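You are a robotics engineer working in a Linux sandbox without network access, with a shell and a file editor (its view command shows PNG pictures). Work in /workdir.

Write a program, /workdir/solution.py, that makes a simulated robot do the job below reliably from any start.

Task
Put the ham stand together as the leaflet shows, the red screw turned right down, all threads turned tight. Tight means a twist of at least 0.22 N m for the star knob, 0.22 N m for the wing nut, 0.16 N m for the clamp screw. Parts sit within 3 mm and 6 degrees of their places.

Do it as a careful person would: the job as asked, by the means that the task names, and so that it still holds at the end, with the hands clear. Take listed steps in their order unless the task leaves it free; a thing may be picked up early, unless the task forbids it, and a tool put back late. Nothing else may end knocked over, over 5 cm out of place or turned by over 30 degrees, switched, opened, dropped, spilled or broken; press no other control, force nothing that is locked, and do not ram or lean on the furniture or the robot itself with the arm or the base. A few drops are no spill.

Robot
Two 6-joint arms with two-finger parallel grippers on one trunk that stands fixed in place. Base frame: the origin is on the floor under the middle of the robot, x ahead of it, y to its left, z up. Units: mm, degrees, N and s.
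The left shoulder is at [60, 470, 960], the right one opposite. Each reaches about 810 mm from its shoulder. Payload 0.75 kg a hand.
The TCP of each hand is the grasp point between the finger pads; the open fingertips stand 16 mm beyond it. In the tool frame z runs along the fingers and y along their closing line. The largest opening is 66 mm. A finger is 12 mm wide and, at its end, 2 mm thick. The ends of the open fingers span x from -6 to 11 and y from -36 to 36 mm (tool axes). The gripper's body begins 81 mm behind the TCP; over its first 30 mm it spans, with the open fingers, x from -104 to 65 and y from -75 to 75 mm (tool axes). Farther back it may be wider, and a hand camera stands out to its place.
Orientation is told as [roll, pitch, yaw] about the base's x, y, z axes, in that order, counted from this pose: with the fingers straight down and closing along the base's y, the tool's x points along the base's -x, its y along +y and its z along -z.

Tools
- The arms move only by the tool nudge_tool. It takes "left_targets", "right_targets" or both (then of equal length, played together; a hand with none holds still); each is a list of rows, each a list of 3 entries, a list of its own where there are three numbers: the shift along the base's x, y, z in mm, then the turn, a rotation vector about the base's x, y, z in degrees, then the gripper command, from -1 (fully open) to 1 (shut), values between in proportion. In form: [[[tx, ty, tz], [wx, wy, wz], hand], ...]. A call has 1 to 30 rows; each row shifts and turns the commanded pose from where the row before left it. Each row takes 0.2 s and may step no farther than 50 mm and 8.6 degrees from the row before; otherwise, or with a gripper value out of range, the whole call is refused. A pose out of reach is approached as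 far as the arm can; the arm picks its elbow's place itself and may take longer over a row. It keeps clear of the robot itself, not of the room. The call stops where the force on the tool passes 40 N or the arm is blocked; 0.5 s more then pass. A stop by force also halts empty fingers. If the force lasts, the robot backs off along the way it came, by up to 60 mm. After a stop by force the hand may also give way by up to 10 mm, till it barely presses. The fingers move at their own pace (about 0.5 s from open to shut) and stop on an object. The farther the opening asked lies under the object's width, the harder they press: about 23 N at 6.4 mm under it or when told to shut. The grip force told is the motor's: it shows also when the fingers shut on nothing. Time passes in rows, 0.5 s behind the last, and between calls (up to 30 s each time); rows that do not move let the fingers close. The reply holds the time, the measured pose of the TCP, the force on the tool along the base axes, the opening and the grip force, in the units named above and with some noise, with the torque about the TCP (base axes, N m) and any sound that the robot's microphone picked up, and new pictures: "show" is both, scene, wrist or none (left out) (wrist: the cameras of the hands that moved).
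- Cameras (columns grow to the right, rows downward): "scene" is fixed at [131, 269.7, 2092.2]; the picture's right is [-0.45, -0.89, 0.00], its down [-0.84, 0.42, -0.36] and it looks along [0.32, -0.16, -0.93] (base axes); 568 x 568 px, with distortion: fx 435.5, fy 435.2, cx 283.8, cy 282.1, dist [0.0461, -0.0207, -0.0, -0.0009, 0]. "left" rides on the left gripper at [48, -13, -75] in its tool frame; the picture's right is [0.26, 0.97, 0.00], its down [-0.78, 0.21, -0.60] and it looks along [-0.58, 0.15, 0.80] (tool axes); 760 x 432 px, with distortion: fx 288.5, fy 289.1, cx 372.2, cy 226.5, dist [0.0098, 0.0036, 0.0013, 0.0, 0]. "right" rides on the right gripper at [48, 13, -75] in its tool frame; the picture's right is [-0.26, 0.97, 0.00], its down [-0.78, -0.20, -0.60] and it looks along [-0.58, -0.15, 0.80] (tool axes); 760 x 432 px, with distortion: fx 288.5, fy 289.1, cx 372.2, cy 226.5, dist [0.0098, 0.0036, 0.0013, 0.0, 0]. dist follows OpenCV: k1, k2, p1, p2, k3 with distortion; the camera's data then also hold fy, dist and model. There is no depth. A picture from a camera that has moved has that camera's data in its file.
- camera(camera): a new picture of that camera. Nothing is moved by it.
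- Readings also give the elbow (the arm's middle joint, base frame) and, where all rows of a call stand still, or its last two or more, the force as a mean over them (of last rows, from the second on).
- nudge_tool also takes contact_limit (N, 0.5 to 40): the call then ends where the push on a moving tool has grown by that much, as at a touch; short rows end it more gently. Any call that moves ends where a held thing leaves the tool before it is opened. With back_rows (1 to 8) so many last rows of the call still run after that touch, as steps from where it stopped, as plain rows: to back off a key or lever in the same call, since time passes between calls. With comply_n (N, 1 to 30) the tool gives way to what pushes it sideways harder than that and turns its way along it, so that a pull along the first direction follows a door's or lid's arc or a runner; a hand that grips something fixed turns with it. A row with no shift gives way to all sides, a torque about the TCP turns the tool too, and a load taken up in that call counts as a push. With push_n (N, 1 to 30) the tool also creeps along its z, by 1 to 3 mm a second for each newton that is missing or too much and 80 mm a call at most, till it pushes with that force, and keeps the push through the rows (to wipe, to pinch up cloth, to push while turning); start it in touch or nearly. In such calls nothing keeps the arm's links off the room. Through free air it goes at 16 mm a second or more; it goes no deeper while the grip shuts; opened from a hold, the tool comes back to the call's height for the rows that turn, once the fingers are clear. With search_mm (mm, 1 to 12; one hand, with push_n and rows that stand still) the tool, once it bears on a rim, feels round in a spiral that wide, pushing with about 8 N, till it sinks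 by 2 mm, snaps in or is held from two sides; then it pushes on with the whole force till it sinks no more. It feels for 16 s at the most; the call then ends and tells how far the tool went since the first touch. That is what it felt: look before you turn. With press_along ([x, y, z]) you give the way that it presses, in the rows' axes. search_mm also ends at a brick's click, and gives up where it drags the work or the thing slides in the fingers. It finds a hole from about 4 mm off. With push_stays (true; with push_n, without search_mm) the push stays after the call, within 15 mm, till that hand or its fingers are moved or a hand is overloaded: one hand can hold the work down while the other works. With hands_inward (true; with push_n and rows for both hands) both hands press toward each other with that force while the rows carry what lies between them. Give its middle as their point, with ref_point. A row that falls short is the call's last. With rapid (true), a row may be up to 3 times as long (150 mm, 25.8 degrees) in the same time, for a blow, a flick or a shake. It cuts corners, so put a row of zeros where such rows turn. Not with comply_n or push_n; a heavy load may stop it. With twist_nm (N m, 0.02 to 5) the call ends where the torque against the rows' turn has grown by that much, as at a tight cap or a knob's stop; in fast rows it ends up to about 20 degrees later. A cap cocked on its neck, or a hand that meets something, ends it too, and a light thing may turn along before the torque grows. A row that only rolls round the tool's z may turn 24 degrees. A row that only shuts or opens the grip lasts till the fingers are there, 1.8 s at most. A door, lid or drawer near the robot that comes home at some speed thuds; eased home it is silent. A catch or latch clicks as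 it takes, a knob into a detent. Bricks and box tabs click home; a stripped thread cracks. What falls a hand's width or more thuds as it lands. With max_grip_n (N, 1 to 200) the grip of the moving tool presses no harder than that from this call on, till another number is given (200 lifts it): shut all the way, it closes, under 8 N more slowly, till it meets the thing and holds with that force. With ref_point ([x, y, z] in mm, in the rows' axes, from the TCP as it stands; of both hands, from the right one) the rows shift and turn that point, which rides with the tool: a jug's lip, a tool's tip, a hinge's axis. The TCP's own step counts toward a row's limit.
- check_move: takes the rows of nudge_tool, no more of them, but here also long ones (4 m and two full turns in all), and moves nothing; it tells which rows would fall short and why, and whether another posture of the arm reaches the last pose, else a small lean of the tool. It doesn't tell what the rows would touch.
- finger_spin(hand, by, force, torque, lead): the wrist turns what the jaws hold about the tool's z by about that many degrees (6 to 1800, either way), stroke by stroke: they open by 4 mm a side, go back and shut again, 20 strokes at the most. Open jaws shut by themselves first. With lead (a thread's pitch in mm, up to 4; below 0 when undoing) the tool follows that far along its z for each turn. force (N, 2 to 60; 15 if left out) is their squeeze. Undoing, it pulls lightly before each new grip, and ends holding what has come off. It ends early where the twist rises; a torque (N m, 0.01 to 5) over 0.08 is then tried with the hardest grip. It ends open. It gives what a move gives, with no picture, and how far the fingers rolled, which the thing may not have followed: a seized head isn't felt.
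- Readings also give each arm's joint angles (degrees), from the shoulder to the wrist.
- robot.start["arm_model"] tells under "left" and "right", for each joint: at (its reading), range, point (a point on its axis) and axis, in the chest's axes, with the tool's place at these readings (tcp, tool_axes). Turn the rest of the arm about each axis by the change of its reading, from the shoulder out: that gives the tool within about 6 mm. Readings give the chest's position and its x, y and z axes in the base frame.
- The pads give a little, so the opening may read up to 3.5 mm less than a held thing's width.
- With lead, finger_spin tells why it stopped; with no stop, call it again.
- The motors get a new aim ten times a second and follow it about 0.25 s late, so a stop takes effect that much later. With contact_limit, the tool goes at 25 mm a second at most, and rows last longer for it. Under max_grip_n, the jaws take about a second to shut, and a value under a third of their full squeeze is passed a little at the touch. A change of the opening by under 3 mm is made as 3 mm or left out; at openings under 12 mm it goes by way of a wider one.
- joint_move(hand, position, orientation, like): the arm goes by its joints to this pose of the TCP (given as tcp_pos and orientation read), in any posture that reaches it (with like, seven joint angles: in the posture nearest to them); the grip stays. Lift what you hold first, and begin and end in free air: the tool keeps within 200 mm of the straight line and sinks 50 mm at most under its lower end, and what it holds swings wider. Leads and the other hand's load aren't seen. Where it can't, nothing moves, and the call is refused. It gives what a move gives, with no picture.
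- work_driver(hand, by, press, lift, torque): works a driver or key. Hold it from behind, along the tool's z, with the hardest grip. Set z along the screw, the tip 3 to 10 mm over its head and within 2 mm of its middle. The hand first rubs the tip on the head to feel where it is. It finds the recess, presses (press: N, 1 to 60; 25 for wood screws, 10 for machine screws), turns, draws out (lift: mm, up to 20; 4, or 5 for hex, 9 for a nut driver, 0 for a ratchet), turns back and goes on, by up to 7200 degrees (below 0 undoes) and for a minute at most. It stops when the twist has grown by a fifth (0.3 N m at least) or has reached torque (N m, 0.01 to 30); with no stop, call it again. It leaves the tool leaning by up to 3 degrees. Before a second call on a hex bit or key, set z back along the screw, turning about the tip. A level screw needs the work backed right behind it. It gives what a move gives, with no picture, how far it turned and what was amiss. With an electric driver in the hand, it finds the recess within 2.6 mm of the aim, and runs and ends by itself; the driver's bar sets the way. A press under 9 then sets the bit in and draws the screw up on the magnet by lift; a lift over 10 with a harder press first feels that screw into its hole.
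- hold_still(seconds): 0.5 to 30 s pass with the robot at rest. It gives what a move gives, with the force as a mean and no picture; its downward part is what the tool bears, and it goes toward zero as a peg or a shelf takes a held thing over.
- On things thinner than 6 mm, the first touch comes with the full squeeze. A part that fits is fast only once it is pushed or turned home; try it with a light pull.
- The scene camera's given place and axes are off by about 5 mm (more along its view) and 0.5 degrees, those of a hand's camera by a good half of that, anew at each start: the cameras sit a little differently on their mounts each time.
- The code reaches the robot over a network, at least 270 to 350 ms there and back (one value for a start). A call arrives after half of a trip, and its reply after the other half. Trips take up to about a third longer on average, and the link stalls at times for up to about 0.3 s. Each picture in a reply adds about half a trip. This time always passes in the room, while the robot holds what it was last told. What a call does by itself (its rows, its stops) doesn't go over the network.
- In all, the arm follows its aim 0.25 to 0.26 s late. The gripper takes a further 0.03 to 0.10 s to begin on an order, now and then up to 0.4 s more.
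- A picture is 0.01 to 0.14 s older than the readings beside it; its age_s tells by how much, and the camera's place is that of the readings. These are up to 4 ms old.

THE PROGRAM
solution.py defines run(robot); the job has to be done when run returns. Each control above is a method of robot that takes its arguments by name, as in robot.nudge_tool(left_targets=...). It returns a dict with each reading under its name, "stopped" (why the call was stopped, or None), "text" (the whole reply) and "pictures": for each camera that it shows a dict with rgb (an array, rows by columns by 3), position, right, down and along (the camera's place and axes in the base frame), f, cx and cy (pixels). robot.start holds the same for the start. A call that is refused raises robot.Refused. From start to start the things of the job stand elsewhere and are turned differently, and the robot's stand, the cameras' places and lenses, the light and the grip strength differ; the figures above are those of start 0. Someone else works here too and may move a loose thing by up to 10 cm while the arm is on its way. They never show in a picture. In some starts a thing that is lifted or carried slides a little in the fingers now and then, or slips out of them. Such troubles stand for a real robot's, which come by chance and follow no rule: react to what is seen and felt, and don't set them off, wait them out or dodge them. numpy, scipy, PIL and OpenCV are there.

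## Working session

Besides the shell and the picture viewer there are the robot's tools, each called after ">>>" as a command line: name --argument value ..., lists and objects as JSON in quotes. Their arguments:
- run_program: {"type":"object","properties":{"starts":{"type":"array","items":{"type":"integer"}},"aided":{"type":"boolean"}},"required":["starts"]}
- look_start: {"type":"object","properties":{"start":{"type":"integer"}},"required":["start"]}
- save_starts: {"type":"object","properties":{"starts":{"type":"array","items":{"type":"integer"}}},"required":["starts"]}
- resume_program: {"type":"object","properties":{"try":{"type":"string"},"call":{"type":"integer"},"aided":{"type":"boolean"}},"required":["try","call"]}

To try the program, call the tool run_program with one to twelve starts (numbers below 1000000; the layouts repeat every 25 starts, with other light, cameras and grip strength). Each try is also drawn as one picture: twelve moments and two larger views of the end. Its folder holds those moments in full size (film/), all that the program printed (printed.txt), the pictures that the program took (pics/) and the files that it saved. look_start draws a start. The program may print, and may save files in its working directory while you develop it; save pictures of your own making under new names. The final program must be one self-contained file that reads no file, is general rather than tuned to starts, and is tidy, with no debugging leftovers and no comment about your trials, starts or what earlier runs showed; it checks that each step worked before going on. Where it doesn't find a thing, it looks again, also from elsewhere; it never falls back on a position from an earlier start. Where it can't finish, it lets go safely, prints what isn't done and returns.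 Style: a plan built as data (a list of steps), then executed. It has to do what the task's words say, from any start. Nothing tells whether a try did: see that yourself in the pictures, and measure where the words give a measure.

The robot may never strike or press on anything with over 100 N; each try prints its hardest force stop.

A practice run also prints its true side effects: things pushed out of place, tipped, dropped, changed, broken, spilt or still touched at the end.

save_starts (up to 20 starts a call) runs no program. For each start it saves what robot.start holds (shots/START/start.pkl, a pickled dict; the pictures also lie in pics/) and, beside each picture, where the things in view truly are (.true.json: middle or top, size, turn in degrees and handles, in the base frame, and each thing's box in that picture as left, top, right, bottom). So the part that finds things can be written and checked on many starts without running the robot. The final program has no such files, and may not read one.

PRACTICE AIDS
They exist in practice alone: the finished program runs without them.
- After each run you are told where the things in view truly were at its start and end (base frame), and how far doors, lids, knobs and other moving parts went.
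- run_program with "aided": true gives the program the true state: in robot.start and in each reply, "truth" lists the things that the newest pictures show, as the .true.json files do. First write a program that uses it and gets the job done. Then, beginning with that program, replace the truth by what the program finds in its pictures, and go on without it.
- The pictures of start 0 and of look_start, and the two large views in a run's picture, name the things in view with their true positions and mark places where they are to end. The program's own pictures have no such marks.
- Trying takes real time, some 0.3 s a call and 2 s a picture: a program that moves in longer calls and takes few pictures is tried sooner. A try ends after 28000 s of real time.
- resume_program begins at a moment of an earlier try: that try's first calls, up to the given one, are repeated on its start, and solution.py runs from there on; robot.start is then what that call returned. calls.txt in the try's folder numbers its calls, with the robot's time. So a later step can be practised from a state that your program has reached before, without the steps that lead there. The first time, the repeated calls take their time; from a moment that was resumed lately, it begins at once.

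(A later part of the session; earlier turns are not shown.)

```bash
cd /workdir && cat src/55_fit.py src/60_routes.py src/65_grasps.py
```

```text
# ---------------------------------------------------------------------------------------------
# Finding things in pictures and fitting their outlines.
# ---------------------------------------------------------------------------------------------
def outline(shape, placement, view, blockers=()):
    """What a view should show of a shape's silhouette and rims: points, pixels, normals, lengths and which are rims."""
    eye = apply(inverse(placement), view.pose[:3, 3])
    edges, rims = shape.edges, shape.rims
    edges = edges[(edges[:, 6:9] @ eye + edges[:, 9] > 0) != (edges[:, 10:13] @ eye + edges[:, 13] > 0)]
    rims = rims[np.sum(unit(eye - rims[:, :3]) * rims[:, 9:], 1) > 0.35]
    points, stretch = np.vstack([edges[:, :3], rims[:, :3]]), np.vstack([edges[:, 3:6], rims[:, 3:6]])
    is_rim = np.arange(len(points)) >= len(edges)
    out = unit(np.cross(points - eye, stretch))
    out *= np.sign(np.sum(out * np.vstack([edges[:, 6:9] + edges[:, 10:13], rims[:, 6:9]]), 1))[:, None]
    distance = norm(points - eye, axis=1)
    own = shape.hit(eye, unit(points + out * (distance * ~is_rim / view.focus[0])[:, None] - eye))
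    points, ahead, beside = (apply(placement, points + step) for step in (0, stretch, out))
    shown = np.where(is_rim, own > distance - 1, own == np.inf) & view.shows(points)
    for other, place in blockers:
        back = inverse(place)
        origin, rays = apply(back, view.pose[:3, 3]), unit(points - view.pose[:3, 3]) @ back[:3, :3].T
        near = shown & (norm(other.middle - origin) ** 2 - (rays @ (other.middle - origin)) ** 2 < other.radius ** 2)
        if near.any():
            shown[near] = other.hit(origin, rays[near]) > distance[near] - 2
    pixels, ahead, beside = view.project(np.array([points, ahead, beside])[:, shown])
    normals = unit((ahead - pixels)[:, ::-1] * (1, -1))
    normals *= np.sign(np.sum(normals * (beside - pixels), 1))[:, None]
    return points[shown], pixels, normals, norm(ahead - pixels, axis=1), is_rim[shown]


def misfits(model, placement, views, reach, blockers):
    """For each bit of outline: its point, the way out, how far out its border lies (mm), its trust, length and blur."""
    rows = [np.zeros((0, 10))]
    for view, (label, shape) in itertools.product(views, model.items()):
        others = [(other, placement) for other in model.values() if other is not shape]
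        points, pixels, normals, length, is_rim = outline(shape, placement, view, [*blockers, *others])
        if len(points):
            local = view.local(points)
            pixel = local[:, 2] / view.focus[0]
            offset, trust = view.border(label, pixels, normals, is_rim, np.maximum(reach / pixel, 2.5))
            out = np.c_[normals, -np.sum(normals * local[:, :2], 1) / local[:, 2]] @ view.pose[:3, :3].T
            rows.append(np.c_[points, out, offset * pixel, trust, length * pixel, np.hypot(0.2, 0.5 * pixel)])
    return np.vstack(rows)


@dataclass
class Fit:
    pose: np.ndarray
    share: float        # how much of the outline lies on a border in the pictures
    length: float       # mm of outline in sight


def refine(model, placement, views, spread, reaches=(8, 4, 2, 1.2, 1.2), blockers=(), axes=np.eye(3)):
    """Moves a model (shapes by label) onto the pictures; spread is how far it may shift and turn along the axes."""
    start, middle = placement, next(iter(model.values())).middle
    prior = block_diag(axes, axes) @ np.diag(np.asarray(spread, float) ** -2) @ block_diag(axes, axes).T
    for reach in reaches:
        rows, centre = misfits(model, placement, views, reach, blockers), apply(placement, middle)
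        slope = np.c_[rows[:, 3:6], np.radians(np.cross(rows[:, :3] - centre, rows[:, 3:6]))]
        offset, trust, length, blur = rows[:, 6:].T
        gone = np.r_[centre - apply(start, middle), turn_vector(placement[:3, :3] @ start[:3, :3].T)]
        step = np.zeros(6)
        for tolerance in (1.5, 0.7, 0.4, 0.3):
            scale = np.maximum(tolerance * reach, 1.5 * blur)
            weight = trust * length / 10 / blur ** 2 / (1 + ((offset - slope @ step) / scale) ** 2)
            step = np.linalg.solve(slope.T @ (slope * weight[:, None]) + prior, slope.T @ (weight * offset) - prior @ gone)
        placement = shifted(about(centre, step[3:]) @ placement, step[:3])
    fitting = trust / (1 + ((offset - slope @ step) / (2.5 * blur)) ** 4)
    return Fit(placement, np.sum(fitting * length / blur) / (np.sum(length / blur) + 1e-9), length.sum())


def presence(model, placement, view, blockers):
    """How much of what a view should show of a thing has its label; 1 if it should show next to nothing."""
    (label, shape), = model.items()
    _, pixels, normals, length, is_rim = outline(shape, placement, view, blockers)
    if length[~is_rim].sum() < 20:
        return 1.0
    return np.average(view.chance(label, (pixels - 2 * normals)[None, ~is_rim])[0], weights=length[~is_rim])


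def hulls(views):
    """For each kind of part the points over the counter that most views see as such, with their votes."""
    grid = np.mgrid[-140:290:5, -720:720:5, 3:90:6].reshape(3, -1).T.astype(np.float32)
    votes = np.zeros((len(LABELS), len(grid)), np.uint8)
    for view in views:
        local = view.local(grid)
        cells = np.nonzero((local[:, 2] > 20) & (norm(local, axis=1) < 750) & (abs(local[:, 0]) < 1.5 * local[:, 2]))[0]
        pixels = view.pixels(local[cells])
        clear = view.is_clear(pixels)
        column, row = (pixels[clear] / 2).astype(int).T
        votes[np.argmax([view.labels[label] for label in LABELS[:-1]], axis=0)[row, column], cells[clear]] += 1
    against, found = votes[[LABELS.index(label) for label in ('nothing', 'board', 'leaflet')]].sum(0), {}
    for kind in PARTS:
        own = votes[LABELS.index(kind)]
        likely = (own >= 2) & (own > against)
        found[kind] = grid[likely], own[likely] - 0.9 * against[likely]
    return found


def best_views(views, point, count):
    """The nearest views that show a point, from as many sides as may be."""
    views, chosen = [view for view in views if view.shows(point + box((-8, 8), (-8, 8), (0,))).sum() > 1], []
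    while views and len(chosen) < count:
        def worth(view):
            sight = point - view.pose[:3, 3]
            return min([angle(sight, point - other.pose[:3, 3]) for other in chosen] + [35]) / norm(sight) ** 2
        chosen.append(max(views, key=worth))
        views.remove(chosen[-1])
    return chosen


def identify(kind, centre, views, blockers):
    """The pose of a part whose bulk lies about a point, whichever way up it is."""
    shape, model, loose = PARTS[kind], {kind: PARTS[kind]}, (15, 15, 15, 25, 25, 25)
    views = best_views(views, centre, 6)
    guesses = [pose(centre - rotation @ shape.bulk, rotation) for rotation in attitudes(kind, LIES[kind], 30)]
    fits = [refine(model, guess, views[:3], loose, (14, 8, 5, 3), blockers) for guess in guesses]
    fits = [refine(model, fit.pose, views, loose, (5, 3, 2, 1.2, 1.2), blockers)
            for fit in sorted(fits, key=lambda fit: -fit.share)[:5]]
    return max(fits, key=lambda fit: fit.share)


def detect(kind, hull, views, known, blockers_near):
    """The best fit for a part of this kind that is none of the known ones (poses), or None."""
    shape, (points, votes), fits = PARTS[kind], hull, []
    for placement in known:
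        votes = votes * (shape.distance(apply(inverse(placement), points)) > 7)
    while len(fits) < 3 and np.sum(votes) > 3 and not any(fit.share > 0.7 for fit in fits):
        strong = points[np.argsort(-votes)[:200]]
        centre = max(strong, key=lambda point: votes @ (norm(points - point, axis=1) < 12))
        for reach in (1.5, 1.2, 1.0):
            near = norm(points - centre, axis=1) < reach * shape.radius
            centre = np.average(points[near], axis=0, weights=votes[near] ** 2 + 1e-9)
        fit = identify(kind, centre, views, blockers_near(centre))
        apart = all(norm(apply(fit.pose, shape.middle) - apply(other, shape.middle)) > 8 for other in known)
        fits.append(fit if apart and fit.length > 3 * shape.radius else Fit(fit.pose, 0, 0))
        votes = votes * ~near
    best = max(fits, key=lambda fit: fit.share, default=None)
    return best if best and best.share > 0.45 else None


def find_leaflet(views):
    """The pose of the leaflet's stand behind the board."""
    views = sorted(views, key=lambda view: -view.labels['leaflet'].sum(dtype=int))[:8]
    fits = [refine({'leaflet': LEAFLET}, pose((260, y, 0)), views, (40, 60, 0.1, 0.01, 0.01, 10), (50, 30, 16, 8, 4))
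            for y in (-190, -120)]
    return max(fits, key=lambda fit: fit.share).pose


# ---------------------------------------------------------------------------------------------
# Ways through the room, and places to look from.
# ---------------------------------------------------------------------------------------------
class Trouble(Exception):
    """A step did not come out as it should."""


class NoWay(Trouble):
    """Something stands between the arm and its goal."""


def between(start, stop):
    count = int(max(norm((forward(stop) - forward(start))[:3, 3]) / 8, norm(stop - start) / 3)) + 2
    return np.linspace(start, stop, count)


def route(arm, relief, goal, points):
    """Postures that lead from the arm's to the goal, with room for the hand and these points (tool frame)."""
    ends = np.array([arm.joints, goal])
    end_room, tools = relief.room_for(arm, ends, points), arm.place(ends)

    def lifted(tool, lift, back=0.0):
        inward = unit((arm.base[:3, 3] - tool[:3, 3]) * (1, 1, 0))
        return np.clip(arm.solve(shifted(tool, lift * EZ + back * inward)), JOINT_LOW, JOINT_HIGH)

    def passable(start, stop):
        path = between(start, stop)
        away = norm(arm.place(path)[:, None, :3, 3] - tools[:, :3, 3], axis=-1)
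        wanted = np.minimum((np.minimum(end_room - 1.2, 0.6 * end_room) + 0.1 * away).min(1), 14)
        return np.all(relief.room_for(arm, path, points) >= wanted)

    steps = [(0, 0), (30, 0), (70, 0), (120, 0), (120, 50), (180, 0), (180, 80), (250, 40), (250, 130)]
    exits, entries = ([stop for stop in [end] + [lifted(tool, *step) for step in steps[1:]] if passable(end, stop)]
                      for end, tool in zip(ends, tools))
    middle = arm.place(ends.mean(0))
    detours = [[]] + [[lifted(middle, max(height - middle[2, 3], 0), back)]
                      for height, back in ((180, 0), (270, 30), (320, 120), (320, 220))]
    options = [[ends[0], a, *via, b, goal] for a in exits for via in detours for b in entries]
    for stops in sorted(options, key=lambda option: norm(np.diff(option, axis=0) * (2, 2, 2, 1, 1, 1), axis=1).sum()):
        if all(passable(a, b) for a, b in zip(stops[1:-2], stops[2:-1])):
            return [b for a, b in zip(stops, stops[1:]) if norm(b - a) > 1e-6] or [goal]
    raise NoWay('the %s arm finds no free way' % arm.side)


def lookouts(arm, relief, target, distances, points):
    """Postures in which the hand's camera has a clear sight of a point: joint angles, camera poses and room."""
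    bearing, tilt, distance, row = np.array(list(itertools.product(
        np.arange(-180, 180, 15), (-15, 0, 15, 30, 45, 60), distances, (-0.5, -0.25, 0.0)))).T
    rotation, mount = aim(bearing, tilt), arm.mount
    sight = rotation @ mount[:3, :3] @ unit(np.c_[0 * row, row, 1 + 0 * row])[..., None]
    tools = np.tile(np.eye(4), (len(row), 1, 1))
    tools[:, :3, :3], tools[:, :3, 3] = rotation, target - sight[..., 0] * distance[:, None] - rotation @ mount[:3, 3]
    joints = arm.solve(tools)
    joints = joints[(leeway(joints) > 0) & (sight[:, 2, 0] < -0.25)]
    eyes = (arm.place(joints) @ mount)[:, :3, 3]
    line = eyes[:, None] + (target - eyes)[:, None] * np.linspace(0, 0.8, 30)[:, None]
    joints = joints[(line[..., 2] > relief.height(line)).all(1)]
    room = relief.room_for(arm, joints, points)
    return joints[room > 8], arm.place(joints[room > 8]) @ mount, room[room > 8]


# ---------------------------------------------------------------------------------------------
# Grasps, and chains of them that bring a part from where it lies to its seat.
# ---------------------------------------------------------------------------------------------
@dataclass
class Pinch:
    """Where the pads meet a part: the point between them, their closing line, the width there and how poor a hold it is."""
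    point: tuple
    line: tuple
    width: float
    penalty: float = 0.0
    off_seat: float = 0.0   # how much poorer it is for putting the part in

    @property
    def opening(self):
        return min(self.width + 13, WIDEST)


NEVER = np.inf
PINCHES = {
    'ring': [Pinch((0, 0, 5.5), EY, 38), Pinch((0, 0, 7.7), EY, 38, 1), Pinch((0, 14, 5), EZ, 10, 3, 2)],
    'column': [Pinch((0, 0, 74), EY, 30, 0.5), Pinch((0, 0, 34), EY, 30)],
    'sleeve': [Pinch((0, 0, 15), EY, 18), Pinch((0, 0, 22), EY, 18, 0.5), Pinch((0, 3, 15), EZ, 30, 2, NEVER)],
    'yoke': [Pinch((0, 0, 7), EY, 26), Pinch((22, 0, 12), EY, 26, 0.5), Pinch((45, 0, 21), EY, 26, 4, NEVER),
             Pinch((0, 4, 5.5), EZ, 11, 2, 2), Pinch((45, 4, 14), EZ, 28, 4, NEVER)],
    'bar': [Pinch((0, 0, 6), EY, 26), Pinch((0, 0, 8.5), EY, 26, 0.5), Pinch((20, 0, 7), EY, 26, 1.5, 1),
            Pinch((45, 0, 7), EY, 26, 5, NEVER), Pinch((0, 6, 6), EZ, 12, 2, 2)],
    'knob': [Pinch((0, 0, 21.5), EY, 29), Pinch((0, 0, 21.5), EX, 34, 1.5), Pinch((0, 0, 6), EY, 18, 2, NEVER)],
    'screw': [Pinch((0, 0, 38), EY, 25.5), Pinch((0, 0, 38), EX, 30, 1), Pinch((0, 0, 12), EY, 7.8, 3, NEVER)],
    'foot': [Pinch((0, 0, 20), EY, 24), Pinch((0, 0, 20), EX, 24), Pinch((0, 0, 5), EY, 44, 1),
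             Pinch((24, 12, 4), EZ, 8, 4, NEVER)],
    'nut': [Pinch((0, 0, 14.5), EX, 40, 1), Pinch((0, 0, 6.5), EY, 16), Pinch((0, 5, 5), EZ, 10, 1, NEVER)],
    'cradle': [Pinch((0, 0, 28), EY, 37), Pinch((0, 0, 17), EX, 12, 2, NEVER), Pinch((0, 0, 10), EY, 12, 3, NEVER),
               Pinch((36, 9, 46), (-0.47, 0, 0.88), 4.6, 3, 2)],
    'dish': [Pinch((0, 0, 13), EY, 56), Pinch((22, 0, 13), EY, 56, 1), Pinch((54, 0, 13), EX, 2, 3)],
    'pin': [Pinch((0, 0, 46), EY, 12), Pinch((0, 0, 36), EY, 12)],
}
RESTS = {'column': [UP, SIDE], 'yoke': [UP, SIDE], 'knob': [UP, SIDE], 'screw': [SIDE], 'nut': [UP, SIDE],
         'cradle': [UP, SIDE]}      # how a part may be put down; all others upright
PAD_MIDDLE, FINGERTIP = 2.5, 16.0
REGRASP = 7.0           # what it costs to put a part down and take it anew
SPOTS = ([(x, y, DECK) for x, y in ((-52, 20), (0, -55), (-52, 85), (52, 60), (0, 115), (52, -15), (-52, -15))]
         + [(-92, y, MAT_TOP) for y in (-60, -20, 20, 60, -170, 170)]
         + [(x, side * y, MAT_TOP) for x in (-75, -30, 30) for y in (270, 330, 390, 450) for side in (1, -1)])
SKEWS = [14 * np.array(steps) for steps in itertools.product(range(-2, 3), repeat=3) if norm(steps) <= 2]
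ROUGH_SKIN = np.vstack([skin(HAND_BODY, 22.0), skin(fingers(40), 18.0)])
HOVER = 22.0            # how far over a seat's entry a part is brought first


@dataclass
class Grasp:
    pinch: Pinch
    hold: np.ndarray    # the tool in the part's frame
    penalty: float


@cache
def grasps(kind):
    """The ways to close the fingers on a part without touching it elsewhere."""
    shape, found, body, jaws = PARTS[kind], [], Shape(HAND_BODY), cache(lambda opening: Shape(fingers(opening)))
    for pinch, side, pitch, (depth, penalty) in itertools.product(
            PINCHES[kind], (1, -1), np.arange(0, 360, 7.5), ((3.5, 1.2), (6.5, 0.3), (10, 0))):
        line = side * unit(np.array(pinch.line, float))
        if side < 0 and pinch.point[:2] == (0, 0) and line[2] == 0:
            continue
        along = turn(line * pitch) @ unit(np.cross(line, EY if abs(line[1]) < 0.9 else EX))
        axes = np.c_[np.cross(line, along), line, along]
        hold = pose(pinch.point - axes @ (PAD_MIDDLE, 0, FINGERTIP - depth), axes)
        part = apply(inverse(hold), shape.skin)
        touching = [(jaws(pinch.width + 2.5).distance(part), 0), (body.distance(part), 5)]
        coming = [(jaws(pinch.opening).distance(part + back * EZ), 1) for back in (10, 25)]
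        if all(distance.min() > least for distance, least in touching + coming):
            found.append(Grasp(pinch, hold, pinch.penalty + penalty))
    return found


@cache
def twins(kind):
    """The motions that bring a part onto itself."""
    shape = PARTS[kind]
    turns = [spun(EZ, yaw) for yaw in np.arange(0, 360, 360 / (shape.symmetry or 24))]
    return np.array(turns + [about(shape.middle, 180 * EX) @ other for other in turns if shape.flips])


def nearest_twin(kind, placement, like):
    """Of the poses that fill the same space, the one that is turned least from another."""
    poses = placement @ twins(kind)
    best = poses[np.sum(poses[:, :3, :3] * like[:3, :3], axis=(1, 2)).argmax()]
    return best if PARTS[kind].symmetry else best @ spun(EZ, heading(like[:3, 0] @ best[:3, :3]))


def displacement(kind, first, second):
    """How far any point of a part moves from one pose to another."""
    return norm(apply(first, PARTS[kind].corners) - apply(nearest_twin(kind, second, first), PARTS[kind].corners), axis=1).max()


def squared(kind, placement):
    """A round part's pose, turned about its own axis so that its y lies level."""
    if PARTS[kind].symmetry or abs(placement[2, 2]) > 0.9995:
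        return placement
    return placement @ spun(EZ, np.degrees(np.arctan2(placement[2, 1], placement[2, 0])))


def pick_risk(room, arm, tools, opening):
    return room.risk_along(arm, [tools, backed(tools, 15), backed(tools, 40), shifted(tools, 30 * EZ)], opening)


def seat_risk(room, arm, tools, opening, depth, free_fall):
    """For tools that hold a part where it is to rest: the risk of bringing it there, and how far above they let go."""
    falls = [fall for fall in (0, 3, 6, 10, 16, 25, 35, 50, 65) if fall <= free_fall]
    above = np.arange(depth + HOVER, falls[-1], -25)
    risk, best = room.risk_along(arm, [shifted(tools, up * EZ) for up in above], opening), np.full(len(tools), np.inf)
    heights = np.zeros(len(tools))
    for fall in reversed(falls):
        some, there = np.isfinite(risk), shifted(tools, fall * EZ)
        risk[some] = np.maximum(risk[some], room.risk(arm, there[some], opening))
        total = risk + 0.5 * fall ** 0.5
        better = total < best
        total[better] += room.risk(arm, backed(there[better], 35), opening) / 2
        better = total < best
        best[better], heights[better] = total[better], fall
    return best, heights


def rough_risk(room, arm, tools, opening):
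    """A quick guess at pick_risk for open ground."""
    joints = arm.solve(tools)
    slack = np.minimum(leeway(joints), leeway(arm.solve(shifted(tools, 30 * EZ)))) - 1
    risk = np.where(slack > 0, 3 * np.exp(-abs(slack) / 4), np.inf)
    for relief, points, least, weight, fade in ((ground(), np.vstack(fingers(opening)), 0.9, 3, 1.5),
                                                (room.whole, np.vstack(HAND_BODY), 6, 15, 4),
                                                (room.things, ROUGH_SKIN, 9, 25, 4)):
        some = np.isfinite(risk)
        clearance = relief.clearance(tools[some], points)
        risk[some] += np.where(clearance > least, weight * np.exp(-abs(clearance) / fade), np.inf)
    return risk


@dataclass
class Pick:
    cost: float
    arm: Arm
    grasp: Grasp
    tool: np.ndarray
    opening: float
    pose: np.ndarray        # the part's, as the twin that the grasp is meant for


@dataclass
class Drop:
    cost: float
    pose: np.ndarray        # where the part comes to rest
    fall: float             # how far above that it is let go
    is_seat: bool


class Planner:
    """Weighs the ways to bring one kind of part into the seat of a step."""

    def __init__(self, arms, room, step, seat):
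        self.arms, self.room, self.step, self.seat = arms, room, step, seat
        self.grasps, self.twins, self.checked = grasps(step.kind), twins(step.kind), set()
        self.penalty = np.array([grasp.penalty for grasp in self.grasps])
        self.turns = np.array([spun(EZ, yaw) for yaw in range(0, 360, 15)]) if step.twist else self.twins
        self.seating = self.table(seat, lambda *how: seat_risk(*how, step.depth, step.free_fall)[0], self.turns).min(-1)
        self.seating += [grasp.pinch.off_seat for grasp in self.grasps]

    def table(self, placement, risk_of, turns):
        """Risks by arm, grasp and turn of a part that lies so."""
        tools = squared(self.step.kind, placement) @ turns @ np.array([[grasp.hold] for grasp in self.grasps])
        openings = np.array([[grasp.pinch.opening] for grasp in self.grasps])
        risks = np.full((len(self.arms), *tools.shape[:2]), np.inf)
        for (k, arm), opening in itertools.product(enumerate(self.arms), np.unique(openings)):
            some = (tools[..., 2, 2] < 0.05) & (openings == opening)
            if some.any():
                risks[k][some] = risk_of(self.room, arm, tools[some], opening)
        return risks

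    @cached_property
    def placements(self):
        """Poses in which the part can rest on free, flat ground."""
        shape, spots, found = PARTS[self.step.kind], [], np.zeros((0, 4, 4))
        resting = np.array([pose(-rotation @ shape.middle * (1, 1, 0) - (shape.corners @ rotation[2]).min() * EZ, rotation)
                            for rotation in attitudes(self.step.kind, RESTS.get(self.step.kind, [UP]), 20)])
        for spot in np.array(SPOTS, float):
            poses = shifted(resting, spot)
            free = (self.room.things.clearance(poses, shape.skin) > 10) & (ground().clearance(poses, shape.skin) > -1)
            flat = np.ptp(ground().height(spot + lathe([(0.55 * shape.radius, 0)]))) < 1
            if flat and free.mean() > 0.3 and all(norm(spot - other) > 70 for other in spots):
                spots.append(spot)
                found = np.vstack([found, poses[free]])
        return found

    @cached_property
    def via(self):
        """Risks by arm, grasp and placement; they are guesses until a chain leads there."""
        return np.stack([self.table(placement, rough_risk, self.twins).min(-1) for placement in self.placements], -1)

    def onward(self, entry):
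        """What it costs to go on from each placement; entry() tells what it costs to get there."""
        while True:
            held = self.seating
            for _ in range(4):
                taking = (self.via + (self.penalty + held)[..., None]).reshape(-1, len(self.placements))
                lying = REGRASP + taking.min(0)
                held = np.minimum(self.seating, (self.via + lying).min(-1))
            chain = [np.argmin(entry() + lying)]
            for _ in range(3):
                grip = np.unravel_index(taking[:, chain[-1]].argmin(), held.shape)
                if held[grip] < self.seating[grip]:
                    chain.append(np.argmin(self.via[grip] + lying))
            if self.checked.issuperset(chain):
                return lying
            for k in set(chain) - self.checked:
                self.via[..., k] = self.table(self.placements[k], pick_risk, self.twins).min(-1)
                self.checked.add(k)

    def square_pick(self, placement, risk_of, narrower, extra):
        picking = self.table(placement, lambda room, arm, tools, opening: risk_of(room, arm, tools, opening - narrower),
                             self.twins)
        picking += self.penalty[:, None] + extra
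        costs = picking + self.seating[..., None]
        if costs.min() > picking.min() + self.seating.min() + REGRASP and len(self.placements):
            lying = self.onward(lambda: (picking.min(-1)[..., None] + self.via).min((0, 1)))
            costs = np.minimum(costs, picking + (self.via + lying).min(-1)[..., None])
        arm, k, twin = np.unravel_index(costs.argmin(), costs.shape)
        grasp, taken = self.grasps[k], squared(self.step.kind, placement) @ self.twins[twin]
        return Pick(costs.min(), self.arms[arm], grasp, taken @ grasp.hold, grasp.pinch.opening - narrower, taken)

    def pick(self, placement):
        """How best to take a part that lies so: squarely, else with barely open jaws, else askew for them to square it."""
        shape, best = PARTS[self.step.kind], self.square_pick(placement, pick_risk, 0, 0)

        def skew_risk(room, arm, tools, opening):
            risk, jaws = pick_risk(room, arm, tools, opening), Shape(fingers(opening))
            for k in np.nonzero(np.isfinite(risk))[0]:
                part = apply(inverse(tools[k]) @ placement, shape.skin)
                risk[k] += 0 if min(jaws.distance(part + back * EZ).min() for back in (0, 12)) > 1.5 else np.inf
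            return risk

        for skew in sorted(SKEWS, key=norm):
            narrower, extra = (0, 4 + norm(skew) / 3) if skew.any() else (7, 3)
            if best.cost > self.seating.min() + REGRASP * (1 + skew.any()) + extra:
                skewed = about(apply(placement, shape.bulk), placement[:3, :3] @ skew) @ placement
                other = self.square_pick(skewed, skew_risk, narrower, extra)
                if other.cost < best.cost:
                    best, other.pose = other, placement @ inverse(skewed) @ other.pose
        return best

    def drop(self, arm, hold, pinch, may_seat):
        """Where best to bring a part that is held so: into its seat, or to a place where it can be taken anew."""
        poses = self.seat @ self.turns
        risk, falls = seat_risk(self.room, arm, poses @ hold, pinch.opening, self.step.depth, self.step.free_fall)
        k = risk.argmin()
        best = Drop(risk[k] + pinch.off_seat if may_seat else np.inf, poses[k], falls[k], True)
        if best.cost > self.seating.min() + REGRASP and len(self.placements):
            poses = np.vstack([squared(self.step.kind, placement) @ self.twins for placement in self.placements])
            risk, falls = seat_risk(self.room, arm, poses @ hold, pinch.opening, 0, 6)
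            lying = self.onward(lambda: risk.reshape(-1, len(self.twins)).min(1))
            risk += np.repeat(lying, len(self.twins))
            k = risk.argmin()
            best = min(best, Drop(risk[k], poses[k], falls[k], False), key=lambda drop: drop.cost)
        return best
```

```bash
cd /workdir && cat src/70_bench.py src/80_job.py src/90_plan.py src/95_run.py
```

```text
# ---------------------------------------------------------------------------------------------
# What is known of the workplace, and the looks that find it out.
# ---------------------------------------------------------------------------------------------
KIT = {'foot': 1, 'nut': 2, 'cradle': 1, 'dish': 1, 'pin': 2, 'ring': 2, 'column': 2, 'yoke': 1, 'sleeve': 2, 'bar': 1,
       'knob': 2, 'screw': 1}
STAND = {'board': BOARD, 'post': POSTS}
UNSURVEYED = ([box((-130, 232), (200, 600), (0, 100)), box((-130, 232), (-660, -50), (0, 85)),
               plate([(125, 0), (390, 0), (300, 270)], 290) - 160 * EY]
              + [lathe([(14, 0), (14, ROD_TOP + 10)], (x, ROD_Y)) for x in (-ROD_X, ROD_X)])
# The left arm's survey: the spot looked at, the bearing from the arm's own and the tilt; the right one's is mirrored.
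SURVEY = [(120, 560, 0, 10), (-40, 520, 35, -10), (-20, 380, -30, -10), (130, 400, 20, 20), (110, 250, -35, 25),
          (-30, 250, 25, 0), (40, 150, 10, 25), (0, 60, -15, 20), (30, -20, 15, 40), (-20, 130, -40, 30),
          (60, 330, -60, 15), (60, 450, 55, 25)]
GOOD_FIT = 0.5
USUAL_SIDE = {kind: -400 if kind in ('foot', 'nut', 'cradle', 'dish', 'pin', 'screw') else 400 for kind in KIT}


@dataclass(eq=False)
class Part:
    kind: str
    pose: np.ndarray
    seated: bool = False

    @property
    def shape(self):
        return PARTS[self.kind]

    @property
    def centre(self):
        return apply(self.pose, self.shape.middle)


def board_centre(views, around, reach):
    """Where the views together show most of a board's top."""
    grid = np.moveaxis(np.mgrid[-reach - 80:reach + 80:3, -reach - 210:reach + 210:3, DECK:DECK + 1][..., 0], 0, -1) + around
    evidence = sum(view.shows(grid) * (view.chance('board', view.project(grid)) - 0.4) for view in views)
    score = cv2.blur(evidence, (133, 50), borderType=cv2.BORDER_CONSTANT)
    if score.max() < 0.15:
        raise Trouble('the board is not in sight')
    return grid[np.unravel_index(score.argmax(), score.shape)] - DECK * EZ


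def settled(kind, placement):
    """A part's pose without the slight tilt that a fit gives to what in truth lies flat."""
    shape, up = PARTS[kind], placement[2, :3]
    lies = [EZ, -EZ] + ([EY, -EY] if shape.symmetry else [unit(up * (1, 1, 0) + 1e-9)])
    nearest = min(lies, key=lambda lie: angle(lie, up))
    if np.radians(angle(nearest, up)) * shape.radius > 0.9:
        return placement
    return about(apply(placement, shape.middle), swing(placement[:3, :3] @ nearest, EZ)) @ placement


class Bench:
    def __init__(self, robot):
        self.arms = [Arm(robot, side) for side in SHOULDERS]
        self.parts, self.board, self.scenery, self.busy = [], np.eye(4), UNSURVEYED, None

    def room(self, without=None):
        return Room(self.scenery + [apply(self.board, piece) for piece in POSTS.pieces]
                    + [apply(part.pose, piece) for part in self.parts if part is not without for piece in part.shape.pieces])

    def blockers(self, near, without=None):
        """What may hide something at this point."""
        return ([(part.shape, part.pose) for part in self.parts if part is not without and norm(part.centre - near) < 220]
                + [(FURNITURE, np.eye(4))] + [(shape, self.board) for shape in STAND.values() if without is not None])

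    def go(self, arm, goal, room, load=np.zeros((0, 3)), opening=None):
        """Takes an arm to a posture, the other one having made way."""
        if self.busy not in (None, arm):
            self.park()
        self.busy, points = arm, np.vstack([finger_skin(arm.opening), finger_skin(opening or arm.opening), load])
        stops = route(arm, room.whole, goal, points)
        arm.width = opening or arm.width
        if not arm.travel(stops):
            raise Trouble('the %s arm was stopped on its way' % arm.side)

    def park(self):
        if self.busy:
            self.go(self.busy, self.busy.parked, self.room())
            self.busy = None

    def find_board(self):
        """Lifts both hands well over the counter and looks for the board from there."""
        views = []
        for arm in self.arms:
            arm.travel([np.clip(arm.solve(shifted(arm.tool, 50 * EZ)), JOINT_LOW, JOINT_HIGH), arm.parked])
        for arm in self.arms:
            for bearing in (10, 35, 60):
                arm.travel([backward(pose([290, 0, 235], aim(0, 15))) - arm.hand * bearing * np.eye(6)[0]])
                views.append(arm.look())
            arm.travel([arm.parked])
        centre = board_centre(views, np.array([480, 80, COUNTER]), 300)
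        for arm in self.arms:
            rebase(arm, [], pose(-centre))

    def sweep(self, arm):
        """Views of all that lies on an arm's side of the counter."""
        room, views = self.room(), []
        for x, y, bearing, tilt in SURVEY:
            target = np.array([x, arm.hand * y, 0.0])
            for more in range(0, 60, 5):
                rotation = aim(heading(target - arm.base[:3, 3]) + arm.hand * bearing, tilt + more)
                sight = rotation @ arm.mount[:3, :3] @ unit(np.array([0, -0.42, 1]))
                eye = target + sight / sight[2] * ((275 if y > 330 else 330) - 1.5 * more)
                joints = arm.solve(pose(eye - rotation @ arm.mount[:3, 3], rotation))
                if leeway(joints) > 0 and room.whole.room_for(arm, joints[None], finger_skin(WIDEST))[0] > 13:
                    with suppress(NoWay):
                        self.go(arm, joints, room, opening=WIDEST)
                        views.append(arm.look())
                    break
        return views

    def survey(self):
        """Calibrates both arms on the board and finds the leaflet and the parts."""
        self.find_board()
        views = []
        for arm in self.arms:
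            own = self.sweep(arm)
            level(arm, own, calibrate(arm, own))
            fit = refine(STAND, pose(board_centre(own, np.zeros(3), 60)), own, (9, 9, 0.3, 0.03, 0.03, 2), (10, 6, 3, 2, 1.2, 1.2))
            if fit.share < 0.4:
                raise Trouble('the board is not where it seemed to be')
            rebase(arm, own, inverse(fit.pose))
            views += own
        self.scenery = [apply(find_leaflet(views), LEAFLET_STAND)]
        self.spot(KIT, views)

    def spot(self, kinds, views):
        """Adds the missing parts of these kinds that the views show."""
        found = hulls(views)
        for kind in sorted(kinds, key=lambda kind: -PARTS[kind].radius):
            while len(known := [part.pose for part in self.parts if part.kind == kind]) < KIT[kind]:
                fit = detect(kind, found[kind], views, known, lambda near: self.blockers(near, kind))
                if not fit:
                    break
                self.parts.append(Part(kind, settled(kind, fit.pose)))

    def look_at(self, arm, target, distances, unlike, room, load=np.zeros((0, 3))):
        """A view of a point, from well aside of some other places; None if the arm has no such outlook."""
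        joints, cameras, space = lookouts(arm, room.whole, target, distances, np.vstack([finger_skin(arm.opening), load]))
        sights = target - cameras[:, :3, 3]
        apart = np.min([angle(sights, target - eye) for eye in unlike] + [np.full(len(joints), 50)], axis=0)
        costs = norm((joints - arm.joints) * (1, 1, 1, 0.5, 0.5, 0.5), axis=1) / 8 - apart + norm(sights, axis=1) / 6 - space
        for k in np.argsort(costs)[:3]:
            with suppress(NoWay):
                self.go(arm, joints[k], room, load)
                return arm.look()

    def locate(self, part, views):
        """Fits a part anew about where it is thought to be; tells whether the newest view shows it there."""
        blockers, model = self.blockers(part.centre, part), {part.kind: part.shape}
        fit = refine(model, part.pose, views, (5, 5, 3, 8, 8, 12), (6, 3, 2, 1.2, 1.2), blockers)
        if fit.share < GOOD_FIT + 0.15 and not part.seated:
            other = identify(part.kind, apply(fit.pose, part.shape.bulk), views, blockers)
            fit = other if other.share > fit.share + 0.06 else fit
        if fit.share < GOOD_FIT or fit.length < 2 * part.shape.radius or presence(model, fit.pose, views[-1], blockers) < 0.5:
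            return False
        part.pose = settled(part.kind, nearest_twin(part.kind, fit.pose, part.pose))
        return True

    def looks_at(self, arm, target, distances, count, unlike=()):
        room, views = self.room(), []
        for _ in range(count):
            view = self.look_at(arm, target, distances, [*unlike, *(view.pose[:3, 3] for view in views)], room)
            views += [view] if view else []
        return views

    def search(self, kind, near=None):
        """Looks for missing parts of a kind: first round a place, then all over the counter."""
        def complete():
            return sum(part.kind == kind for part in self.parts) == KIT[kind]

        side = near[1] if near is not None else USUAL_SIDE[kind]
        arms = sorted(self.arms, key=lambda arm: abs(arm.base[1, 3] - side))
        if near is not None:
            self.spot([kind], self.looks_at(arms[0], near * (1, 1, 0) + 15 * EZ, (260, 320), 4))
        for arm in arms:
            if not complete():
                self.spot([kind], self.sweep(arm))


# ---------------------------------------------------------------------------------------------
# The skills: taking a part, putting it down, building it in and turning it tight.
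# ---------------------------------------------------------------------------------------------
PADS = np.array([(PAD_MIDDLE, side * 12, FINGERTIP - 7) for side in (-1, 1)])
LEVEL = np.diag([1, 1, 0.12])       # weights under which the height hardly counts
NOSES = {'foot': [(-44, 0, 0), (44, 0, 0)], 'yoke': [(-48, 0, 0), (48, 0, 0)], 'bar': [(-48, 0, 0), (48, 0, 0)],
         'dish': [(-40, 0, 0), (40, 0, 0)]}     # the points that go in first; for all others the middle of the underside
SPIRAL = np.array([0.17 * a * np.array([np.cos(a), np.sin(a), 0]) for a in 3.3 * np.sqrt(np.arange(1, 37))])
PITCH = 1.25
TURNING = {'nut': (12.5, 48), 'knob': (21.5, 45), 'screw': (38, 41)}    # the height of the grip and the jaws' opening


class Lost(Trouble):
    """A part is not where it was thought to be."""


@dataclass
class Held:
    part: Part
    arm: Arm
    pinch: Pinch
    hold: np.ndarray        # the tool in the part's frame

    @property
    def pose(self):
        return self.arm.tool @ inverse(self.hold)

    @property
    def load(self):
        return apply(inverse(self.hold), self.part.shape.skin)

    @property
    def is_square(self):
        """Whether the pads lie flat on what they pinch."""
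        lines = twins(self.part.kind)[:, :3, :3] @ unit(np.array(self.pinch.line, float))
        return abs(lines @ self.hold[:3, 1]).max() > np.cos(np.radians(20 if self.part.shape.symmetry == 6 else 10))


def longest_run(free):
    """The last index and the length of the longest stretch of true values in a ring."""
    best, length = (0, 0), 0
    for k, value in enumerate(np.tile(free, 2)):
        length = min(length + 1, len(free)) if value else 0
        best = max(best, (length, -k))
    return -best[1], best[0]


class Job(Bench):
    held = None

    def carry_out(self, step):
        """Brings a part into its seat, by way of other places if its first hold does not serve."""
        views, part = self.study_seat(step), None
        for _ in range(12):
            try:
                part = part or self.next_part(step)
                planner = Planner(self.arms, self.room(part), step, self.seat(step))
                self.take(part, planner)
                if self.deliver(planner, views):
                    return part
            except Lost:
                self.held = None
                self.parts.remove(part)
                self.search(part.kind, part.centre)
                part = None
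        raise Trouble('too many tries')

    def host(self, step):
        return next((part for part in self.parts if part.seated and part.kind == step.host), None)

    def seat(self, step):
        if not step.host:
            return self.board @ step.seat
        home = next(other.seat for other in PLAN if other.kind == step.host)
        return nearest_twin(step.host, self.host(step).pose, home) @ inverse(home) @ step.seat

    def study_seat(self, step):
        """Two close views of the post or hole that a part goes to."""
        target = apply(self.seat(step), step.depth * EZ)
        arm = min(self.arms, key=lambda arm: norm(arm.base[:3, 3] - target))
        views = self.looks_at(arm, target, (110, 140, 180), 2)
        self.fit_seat(step, views)
        return views

    def fit_seat(self, step, views):
        blockers = self.blockers(self.seat(step)[:3, 3])
        self.board = refine(STAND, self.board, views, (2, 2, 0.3, 0.05, 0.05, 0.5), (4, 2, 1.2, 1.2), blockers).pose
        if host := self.host(step):
            host.pose = refine({host.kind: host.shape}, host.pose, views, (1, 1, 0.3, 0.2, 0.2, 1), (2, 1.2, 1.2),
                               self.blockers(host.centre, host)).pose

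    def next_part(self, step):
        def loose():
            return [part for part in self.parts if part.kind == step.kind and not part.seated]

        if not loose():
            self.search(step.kind)
        if not loose():
            raise Trouble('the part is nowhere to be seen')
        if len(loose()) == 1:
            return loose()[0]
        return min(loose(), key=lambda part: Planner(self.arms, self.room(part), step, self.seat(step)).pick(part.pose).cost)

    def approach(self, part, planner):
        """Brings an open hand before a part and looks until the pick is sure."""
        views = []
        for _ in range(6):
            pick, planned = planner.pick(part.pose), part.pose
            if pick.cost == np.inf:
                raise Trouble('there is no way to take hold of the part')
            arm, before = pick.arm, backed(pick.tool, 40)
            views = [view for view in views if view.arm is arm]
            aside = [] if views else self.looks_at(arm, part.centre, (120, 160, 210), 1, [(before @ arm.mount)[:3, 3]])
            if aside and not self.locate(part, aside):
                raise Lost()
            views += aside
            if displacement(part.kind, planned, part.pose) < 7:
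                self.go(arm, arm.solve(before), self.room(), opening=pick.opening)
                views.append(arm.look())
                if not self.locate(part, views):
                    raise Lost()
                motion = part.pose @ inverse(planned)
                pick.tool, pick.pose = motion @ pick.tool, motion @ pick.pose
                if displacement(part.kind, planned, part.pose) < 7 and pick_risk(planner.room, arm, pick.tool[None], pick.opening) < np.inf:
                    return pick
        raise Lost()

    def take(self, part, planner):
        pick = self.approach(part, planner)
        arm, pinch = pick.arm, pick.grasp.pinch
        for tool, pace in ((backed(pick.tool, 16), 12), (pick.tool, 6)):
            arm.slide(tool, pace)
            arm.trim(tool, PADS, tool[:3, :3] * (1, 1, 0.35), 0.5)
        arm.grip(0)
        as_it_lay = inverse(pick.pose) @ arm.tool
        line = unit(np.array(pinch.line, float))
        squaring = about(pinch.point, swing(as_it_lay[:3, 1], line * np.sign(line @ as_it_lay[:3, 1])))
        holds = [shifted(hold, hold[:3, 1] * (hold[:3, 1] @ (pinch.point - hold[:3, 3]))) for hold in (squaring @ as_it_lay, as_it_lay)]
        self.held = Held(part, arm, pinch, holds[0])
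        arm.slide(shifted(arm.tool, 30 * EZ), 8)
        self.check_hold(holds[1:])

    def check_hold(self, others=()):
        """Fits the part between the fingers; returns the view."""
        held = self.held
        arm, part = held.arm, held.part
        view, tool, model = arm.look(), arm.tool, {part.kind: part.shape}
        part.pose = held.pose

        def fitted(hold, spread, reaches):
            return refine(model, tool @ inverse(hold), [view], spread, reaches, axes=tool[:3, :3])

        fits = [fitted(hold, (0.7, 0.3, 0.7, 0.7, 1.5, 0.7), (2, 1.2, 0.8)) for hold in (held.hold, *others)]
        fit = fits[0] if fits[0].share > max(other.share for other in fits) - 0.05 else fits[-1]
        if fit.share < GOOD_FIT + 0.15 or displacement(part.kind, fit.pose, part.pose) > 1.5:
            pivots = [about(held.pinch.point, degrees * held.hold[:3, 1]) for degrees in (0, -12, 12, -30, 30)]
            slid = max((fitted(pivot @ held.hold, (5, 1, 5, 4, 15, 4), (8, 5, 3, 2, 1.2, 0.8)) for pivot in pivots), key=lambda f: f.share)
            fit = slid if slid.share > fit.share + 0.04 else fit
        if arm.opening < min(held.pinch.width - 3, 2) or presence(model, fit.pose, view, ()) < 0.4:
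            arm.grip(held.pinch.opening)
            raise Lost()
        part.pose, held.hold = fit.pose, inverse(fit.pose) @ tool
        return view

    def deliver(self, planner, views):
        """Takes the held part to its seat or to a place for a new hold; tells whether it is now seated."""
        held, step, failures = self.held, planner.step, 0
        arm = held.arm
        for _ in range(8):
            drop, planned = planner.drop(arm, held.hold, held.pinch, held.is_square and failures < 3), held.hold
            if drop.cost == np.inf:
                raise Trouble('there is no place to bring the part to')
            hover = shifted(drop.pose, (step.depth * drop.is_seat + HOVER) * EZ) @ held.hold
            self.go(arm, arm.solve(hover), planner.room, held.load)
            view = self.check_hold()
            if displacement(step.kind, inverse(planned), inverse(held.hold)) > 4:
                continue
            if not drop.is_seat:
                self.put_down(drop)
                return False
            self.fit_seat(step, views + [view])
            drop.pose = self.seat(step) @ inverse(planner.seat) @ drop.pose
            if self.enter(step, drop.pose):
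                self.bring_home(step, drop, planner.room)
                return True
            failures += 1
            arm.slide(hover)
        raise Trouble('the part keeps shifting in the fingers')

    def let_go(self):
        arm, self.held = self.held.arm, self.held
        arm.relax()
        self.held.part.pose = self.held.pose
        arm.grip(self.held.pinch.opening)
        self.held = None
        arm.anchor()
        arm.slide(backed(arm.tool, 35), 8)

    def put_down(self, drop):
        held = self.held
        tool = shifted(drop.pose, drop.fall * EZ) @ held.hold
        held.arm.slide(shifted(tool, 5 * EZ), 8)
        held.arm.slide(shifted(tool, -2 * EZ * (drop.fall == 0)), 3, free=False)
        self.let_go()
        held.part.pose = drop.pose

    def enter(self, step, seat):
        """Feels the held part onto its post or into its hole; tells whether it went in."""
        held, arm = self.held, self.held.arm
        noses = apply(inverse(held.hold), NOSES.get(step.kind, [(0, 0, 0)]))
        entry = shifted(seat, step.depth * EZ)
        over, needed = shifted(entry, 3.5 * EZ) @ held.hold, min(3.5, 0.6 * (step.lead_in or step.depth))

        def sunk():
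            return entry[2, 3] - apply(arm.tool, noses)[:, 2].max()

        arm.slide(over, 6)
        arm.trim(over, noses, LEVEL, 0.3)
        pressed = arm.solve(shifted(arm.tool, -(7 - sunk()) * EZ))
        arm.follow(np.linspace(arm.joints, pressed, 7)[1:], free=False)
        touch, goals = arm.joints, apply(entry @ held.hold, noses)
        for offsets in np.split(np.vstack([np.zeros((4, 3)), SPIRAL]), 10):
            if sunk() > needed:
                return True
            arm.follow([pressed + arm.wrist_fix(touch, noses, goals + offset, LEVEL) - touch for offset in offsets], free=False)
        return sunk() > needed

    def bring_home(self, step, drop, room):
        """Lowers the part that has just gone in, and lets go of it."""
        held, arm = self.held, self.held.arm
        if step.twist:
            self.start_thread(room)
        else:
            down = held.pose[2, 3] - drop.pose[2, 3] - (drop.fall or -3)
            arm.slide(shifted(arm.tool, -down * EZ), 7, free=False)
        self.let_go()
        if not step.twist:
            held.part.pose = drop.pose
        held.part.seated = True
        self.locate(held.part, [arm.look()])

    def start_thread(self, room):
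        """Gives a threaded part its first turn, in the hold that it came in."""
        held, arm = self.held, self.held.arm
        tools = np.array([about(held.pose[:3, 3], -degrees * EZ) @ arm.tool for degrees in range(0, 121, 6)])
        free = np.cumprod(room.risk(arm, tools, held.pinch.opening) + room.risk(arm, backed(tools, 35), held.pinch.opening) < 16)
        if free.sum() > 1:
            arm.follow(arm.solve(shifted(tools[free > 0], -2.5 * EZ)), free=False)

    def turning_hold(self, part, step):
        """The arm, the hold about the thread's axis and the range of bearings that give the longest strokes."""
        room, (height, opening), options = self.room(part), TURNING[part.kind], []
        bearings, ends = np.arange(0, 360, 5), (self.seat(step)[2, 3], part.pose[2, 3])
        for arm, tilt in itertools.product(self.arms, range(-60, 61, 6)):
            hold = pose(height * EZ, aim(0, tilt)) @ pose((-PAD_MIDDLE, 0, 8.5 - FINGERTIP))
            stages = [np.array([pose((*part.pose[:2, 3], z), turn(b * EZ)) @ hold for b in bearings]) for z in ends]
            risk = room.risk_along(arm, stages + [backed(stages[1], 25)], opening)
            roll = arm.solve(stages[0])[:, 3:]
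            risk[abs(roll - np.roll(roll, 1, 0)).max(1) > 15] = np.inf
            for limit in (3, 5, 8):
                last, length = longest_run(risk < limit)
                span, spare = 5 * min(length - 1, 36), 5 * max(length - 37, 0) / 2
                options.append((min(span, 100 + span / 5) - 5 * limit - abs(tilt) / 6, arm, hold, 5 * last - spare, span))
        _, arm, hold, start, span = max(options, key=lambda option: option[0])
        if span < 30:
            raise Trouble('there is no room to turn it')
        return arm, hold, start, span

    def tighten(self, part, step):
        """Turns a threaded part down, stroke by stroke, until its twist stops the hand."""
        arm, hold, first, span = self.turning_hold(part, step)
        opening, seat = TURNING[part.kind][1], self.seat(step)
        height, yaw, stops = part.pose[2, 3] - seat[2, 3], heading(part.pose[:3, 0]), 0

        def arc(start, stop, sink=0.0):
            count = int(abs(stop - start) / 7.5) + 2
            return arm.solve(np.array([pose(seat[:3, 3] + (height - drop) * EZ, turn(bearing * EZ)) @ hold for bearing, drop in
                                       zip(np.linspace(start, stop, count), np.linspace(0, sink, count))]))

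        def best_start():
            starts = first - np.arange(0, span)
            across = abs(wrap(starts - yaw, 180))
            fitting = starts[(across < 22) | (across > 86)] if part.kind == 'nut' else starts
            return fitting[0] if len(fitting) else first

        start = best_start()
        self.go(arm, arm.solve(backed(arm.place(arc(start, start)[0]), 25)), self.room(), opening=opening)
        arm.slide(arm.place(arc(start, start)[0]), 8)
        for stroke in range(int(height / PITCH * 360 / span * 2) + 20):
            if part.kind == 'nut' or stroke % 6 == 0 or stops:
                part.pose = pose(seat[:3, 3] + height * EZ, turn(yaw * EZ))
                self.watch_thread(part, arm.look())
                height, yaw = part.pose[2, 3] - seat[2, 3], heading(part.pose[:3, 0])
                if abs(best_start() - start) > 4:
                    arm.follow(arc(start, start := best_start())[1:])
            if stops >= 2:
                break
            arm.trim(arm.place(arc(start, start)[0]), PADS, LEVEL, 1.0)
            sink, arm.width = min(max(height, 0), PITCH * (start - first + span) / 360), 0
            stopped = not arm.follow(arc(start, first - span, sink)[1:], free=False, wait=True, twist_nm=step.twist + 0.1)
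            end = start + wrap(heading((arm.tool @ inverse(hold))[:3, 0]) - start + 90) - 90
            yaw, height = yaw + end - start, max(height - PITCH * (start - end) / 360, 0)
            stops = stops + 1 if stopped and height < 1.5 else 0
            arm.width = opening
            arm.follow(arc(end, start := best_start())[1:], wait=True)
        arm.slide(backed(arm.tool, 25), 8)
        if stops < 2:
            raise Trouble('it does not get tight')

    def watch_thread(self, part, view):
        """Fits how far a threaded part has turned and sunk."""
        model, blockers, period = {part.kind: part.shape}, self.blockers(part.centre, part), 360 / part.shape.symmetry
        fits = [refine(model, part.pose @ spun(EZ, yaw), [view], (0.3, 0.3, 2, 0.3, 0.3, 15), (4, 2, 1.2, 0.8), blockers)
                for yaw in np.arange(0, period, 30)]
        fit = max(fits, key=lambda fit: fit.share + 0.03 * (fit is fits[0]))
        if fit.share > GOOD_FIT - 0.15:
            part.pose = fit.pose


# ---------------------------------------------------------------------------------------------
# The job, in the leaflet's order.
# ---------------------------------------------------------------------------------------------
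@dataclass
class Step:
    name: str
    kind: str
    seat: np.ndarray        # the part's pose on the board when it is home
    entry: float            # the height at which its underside meets the post or hole
    free_fall: float = 0    # from how high over its seat it may be left to slide home
    lead_in: float = 0      # for a thread: how far it goes on before it has to be turned
    twist: float = 0        # for a thread: the twist that makes it tight, N m
    host: str = None        # the part that has its hole, if that is not in the board

    @property
    def depth(self):
        return self.entry - self.seat[2, 3]


def pair(name, kind, x, y, z, entry, **more):
    return [Step(f'{side} {name}', kind, pose((sign * x, y, z)), entry, **more) for side, sign in (('far', 1), ('near', -1))]


PLAN = [
    Step('cradle foot on the studs', 'foot', pose((0, STUD_Y, DECK)), STUD_TOP),
    *pair('wing nut', 'nut', STUD_X, STUD_Y, DECK + 8, STUD_TOP, lead_in=3, twist=0.22),
    Step('cradle in its foot', 'cradle', pose((0, STUD_Y, DECK + 8)), DECK + 28, free_fall=10, host='foot'),
    Step('drip dish in the recess', 'dish', pose((0, RECESS_Y, DECK - 5), turn(90 * EZ)), DECK),
    *pair('steady pin', 'pin', PIN_X, PIN_Y, DECK - 17, DECK),
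    *pair('foot ring', 'ring', ROD_X, ROD_Y, DECK, ROD_TOP, free_fall=65),
    *pair('column', 'column', ROD_X, ROD_Y, DECK + 10, ROD_TOP, free_fall=50),
    Step('yoke on the columns', 'yoke', pose((0, ROD_Y, DECK + 90)), ROD_TOP, free_fall=35),
    *pair('spacer sleeve', 'sleeve', ROD_X, ROD_Y, DECK + 118, ROD_TOP, free_fall=25),
    Step('clamp bar', 'bar', pose((0, ROD_Y, DECK + 148)), ROD_TOP, free_fall=10),
    *pair('star knob', 'knob', ROD_X, ROD_Y, DECK + 160, ROD_TOP, lead_in=6, twist=0.22),
    Step('red clamp screw', 'screw', pose((0, ROD_Y, DECK + 135.5)), DECK + 160, lead_in=4, twist=0.16, host='bar'),
]


def run(robot):
    job, left = Job(robot), list(PLAN)
    try:
        job.survey()
        while left:
            part = job.carry_out(left[0])
            if left[0].twist:
                job.tighten(part, left[0])
            left.pop(0)
        job.park()
    except Trouble as trouble:
        print('Stopped:', trouble)
        print('Not done:', ', '.join(step.name for step in left))
```

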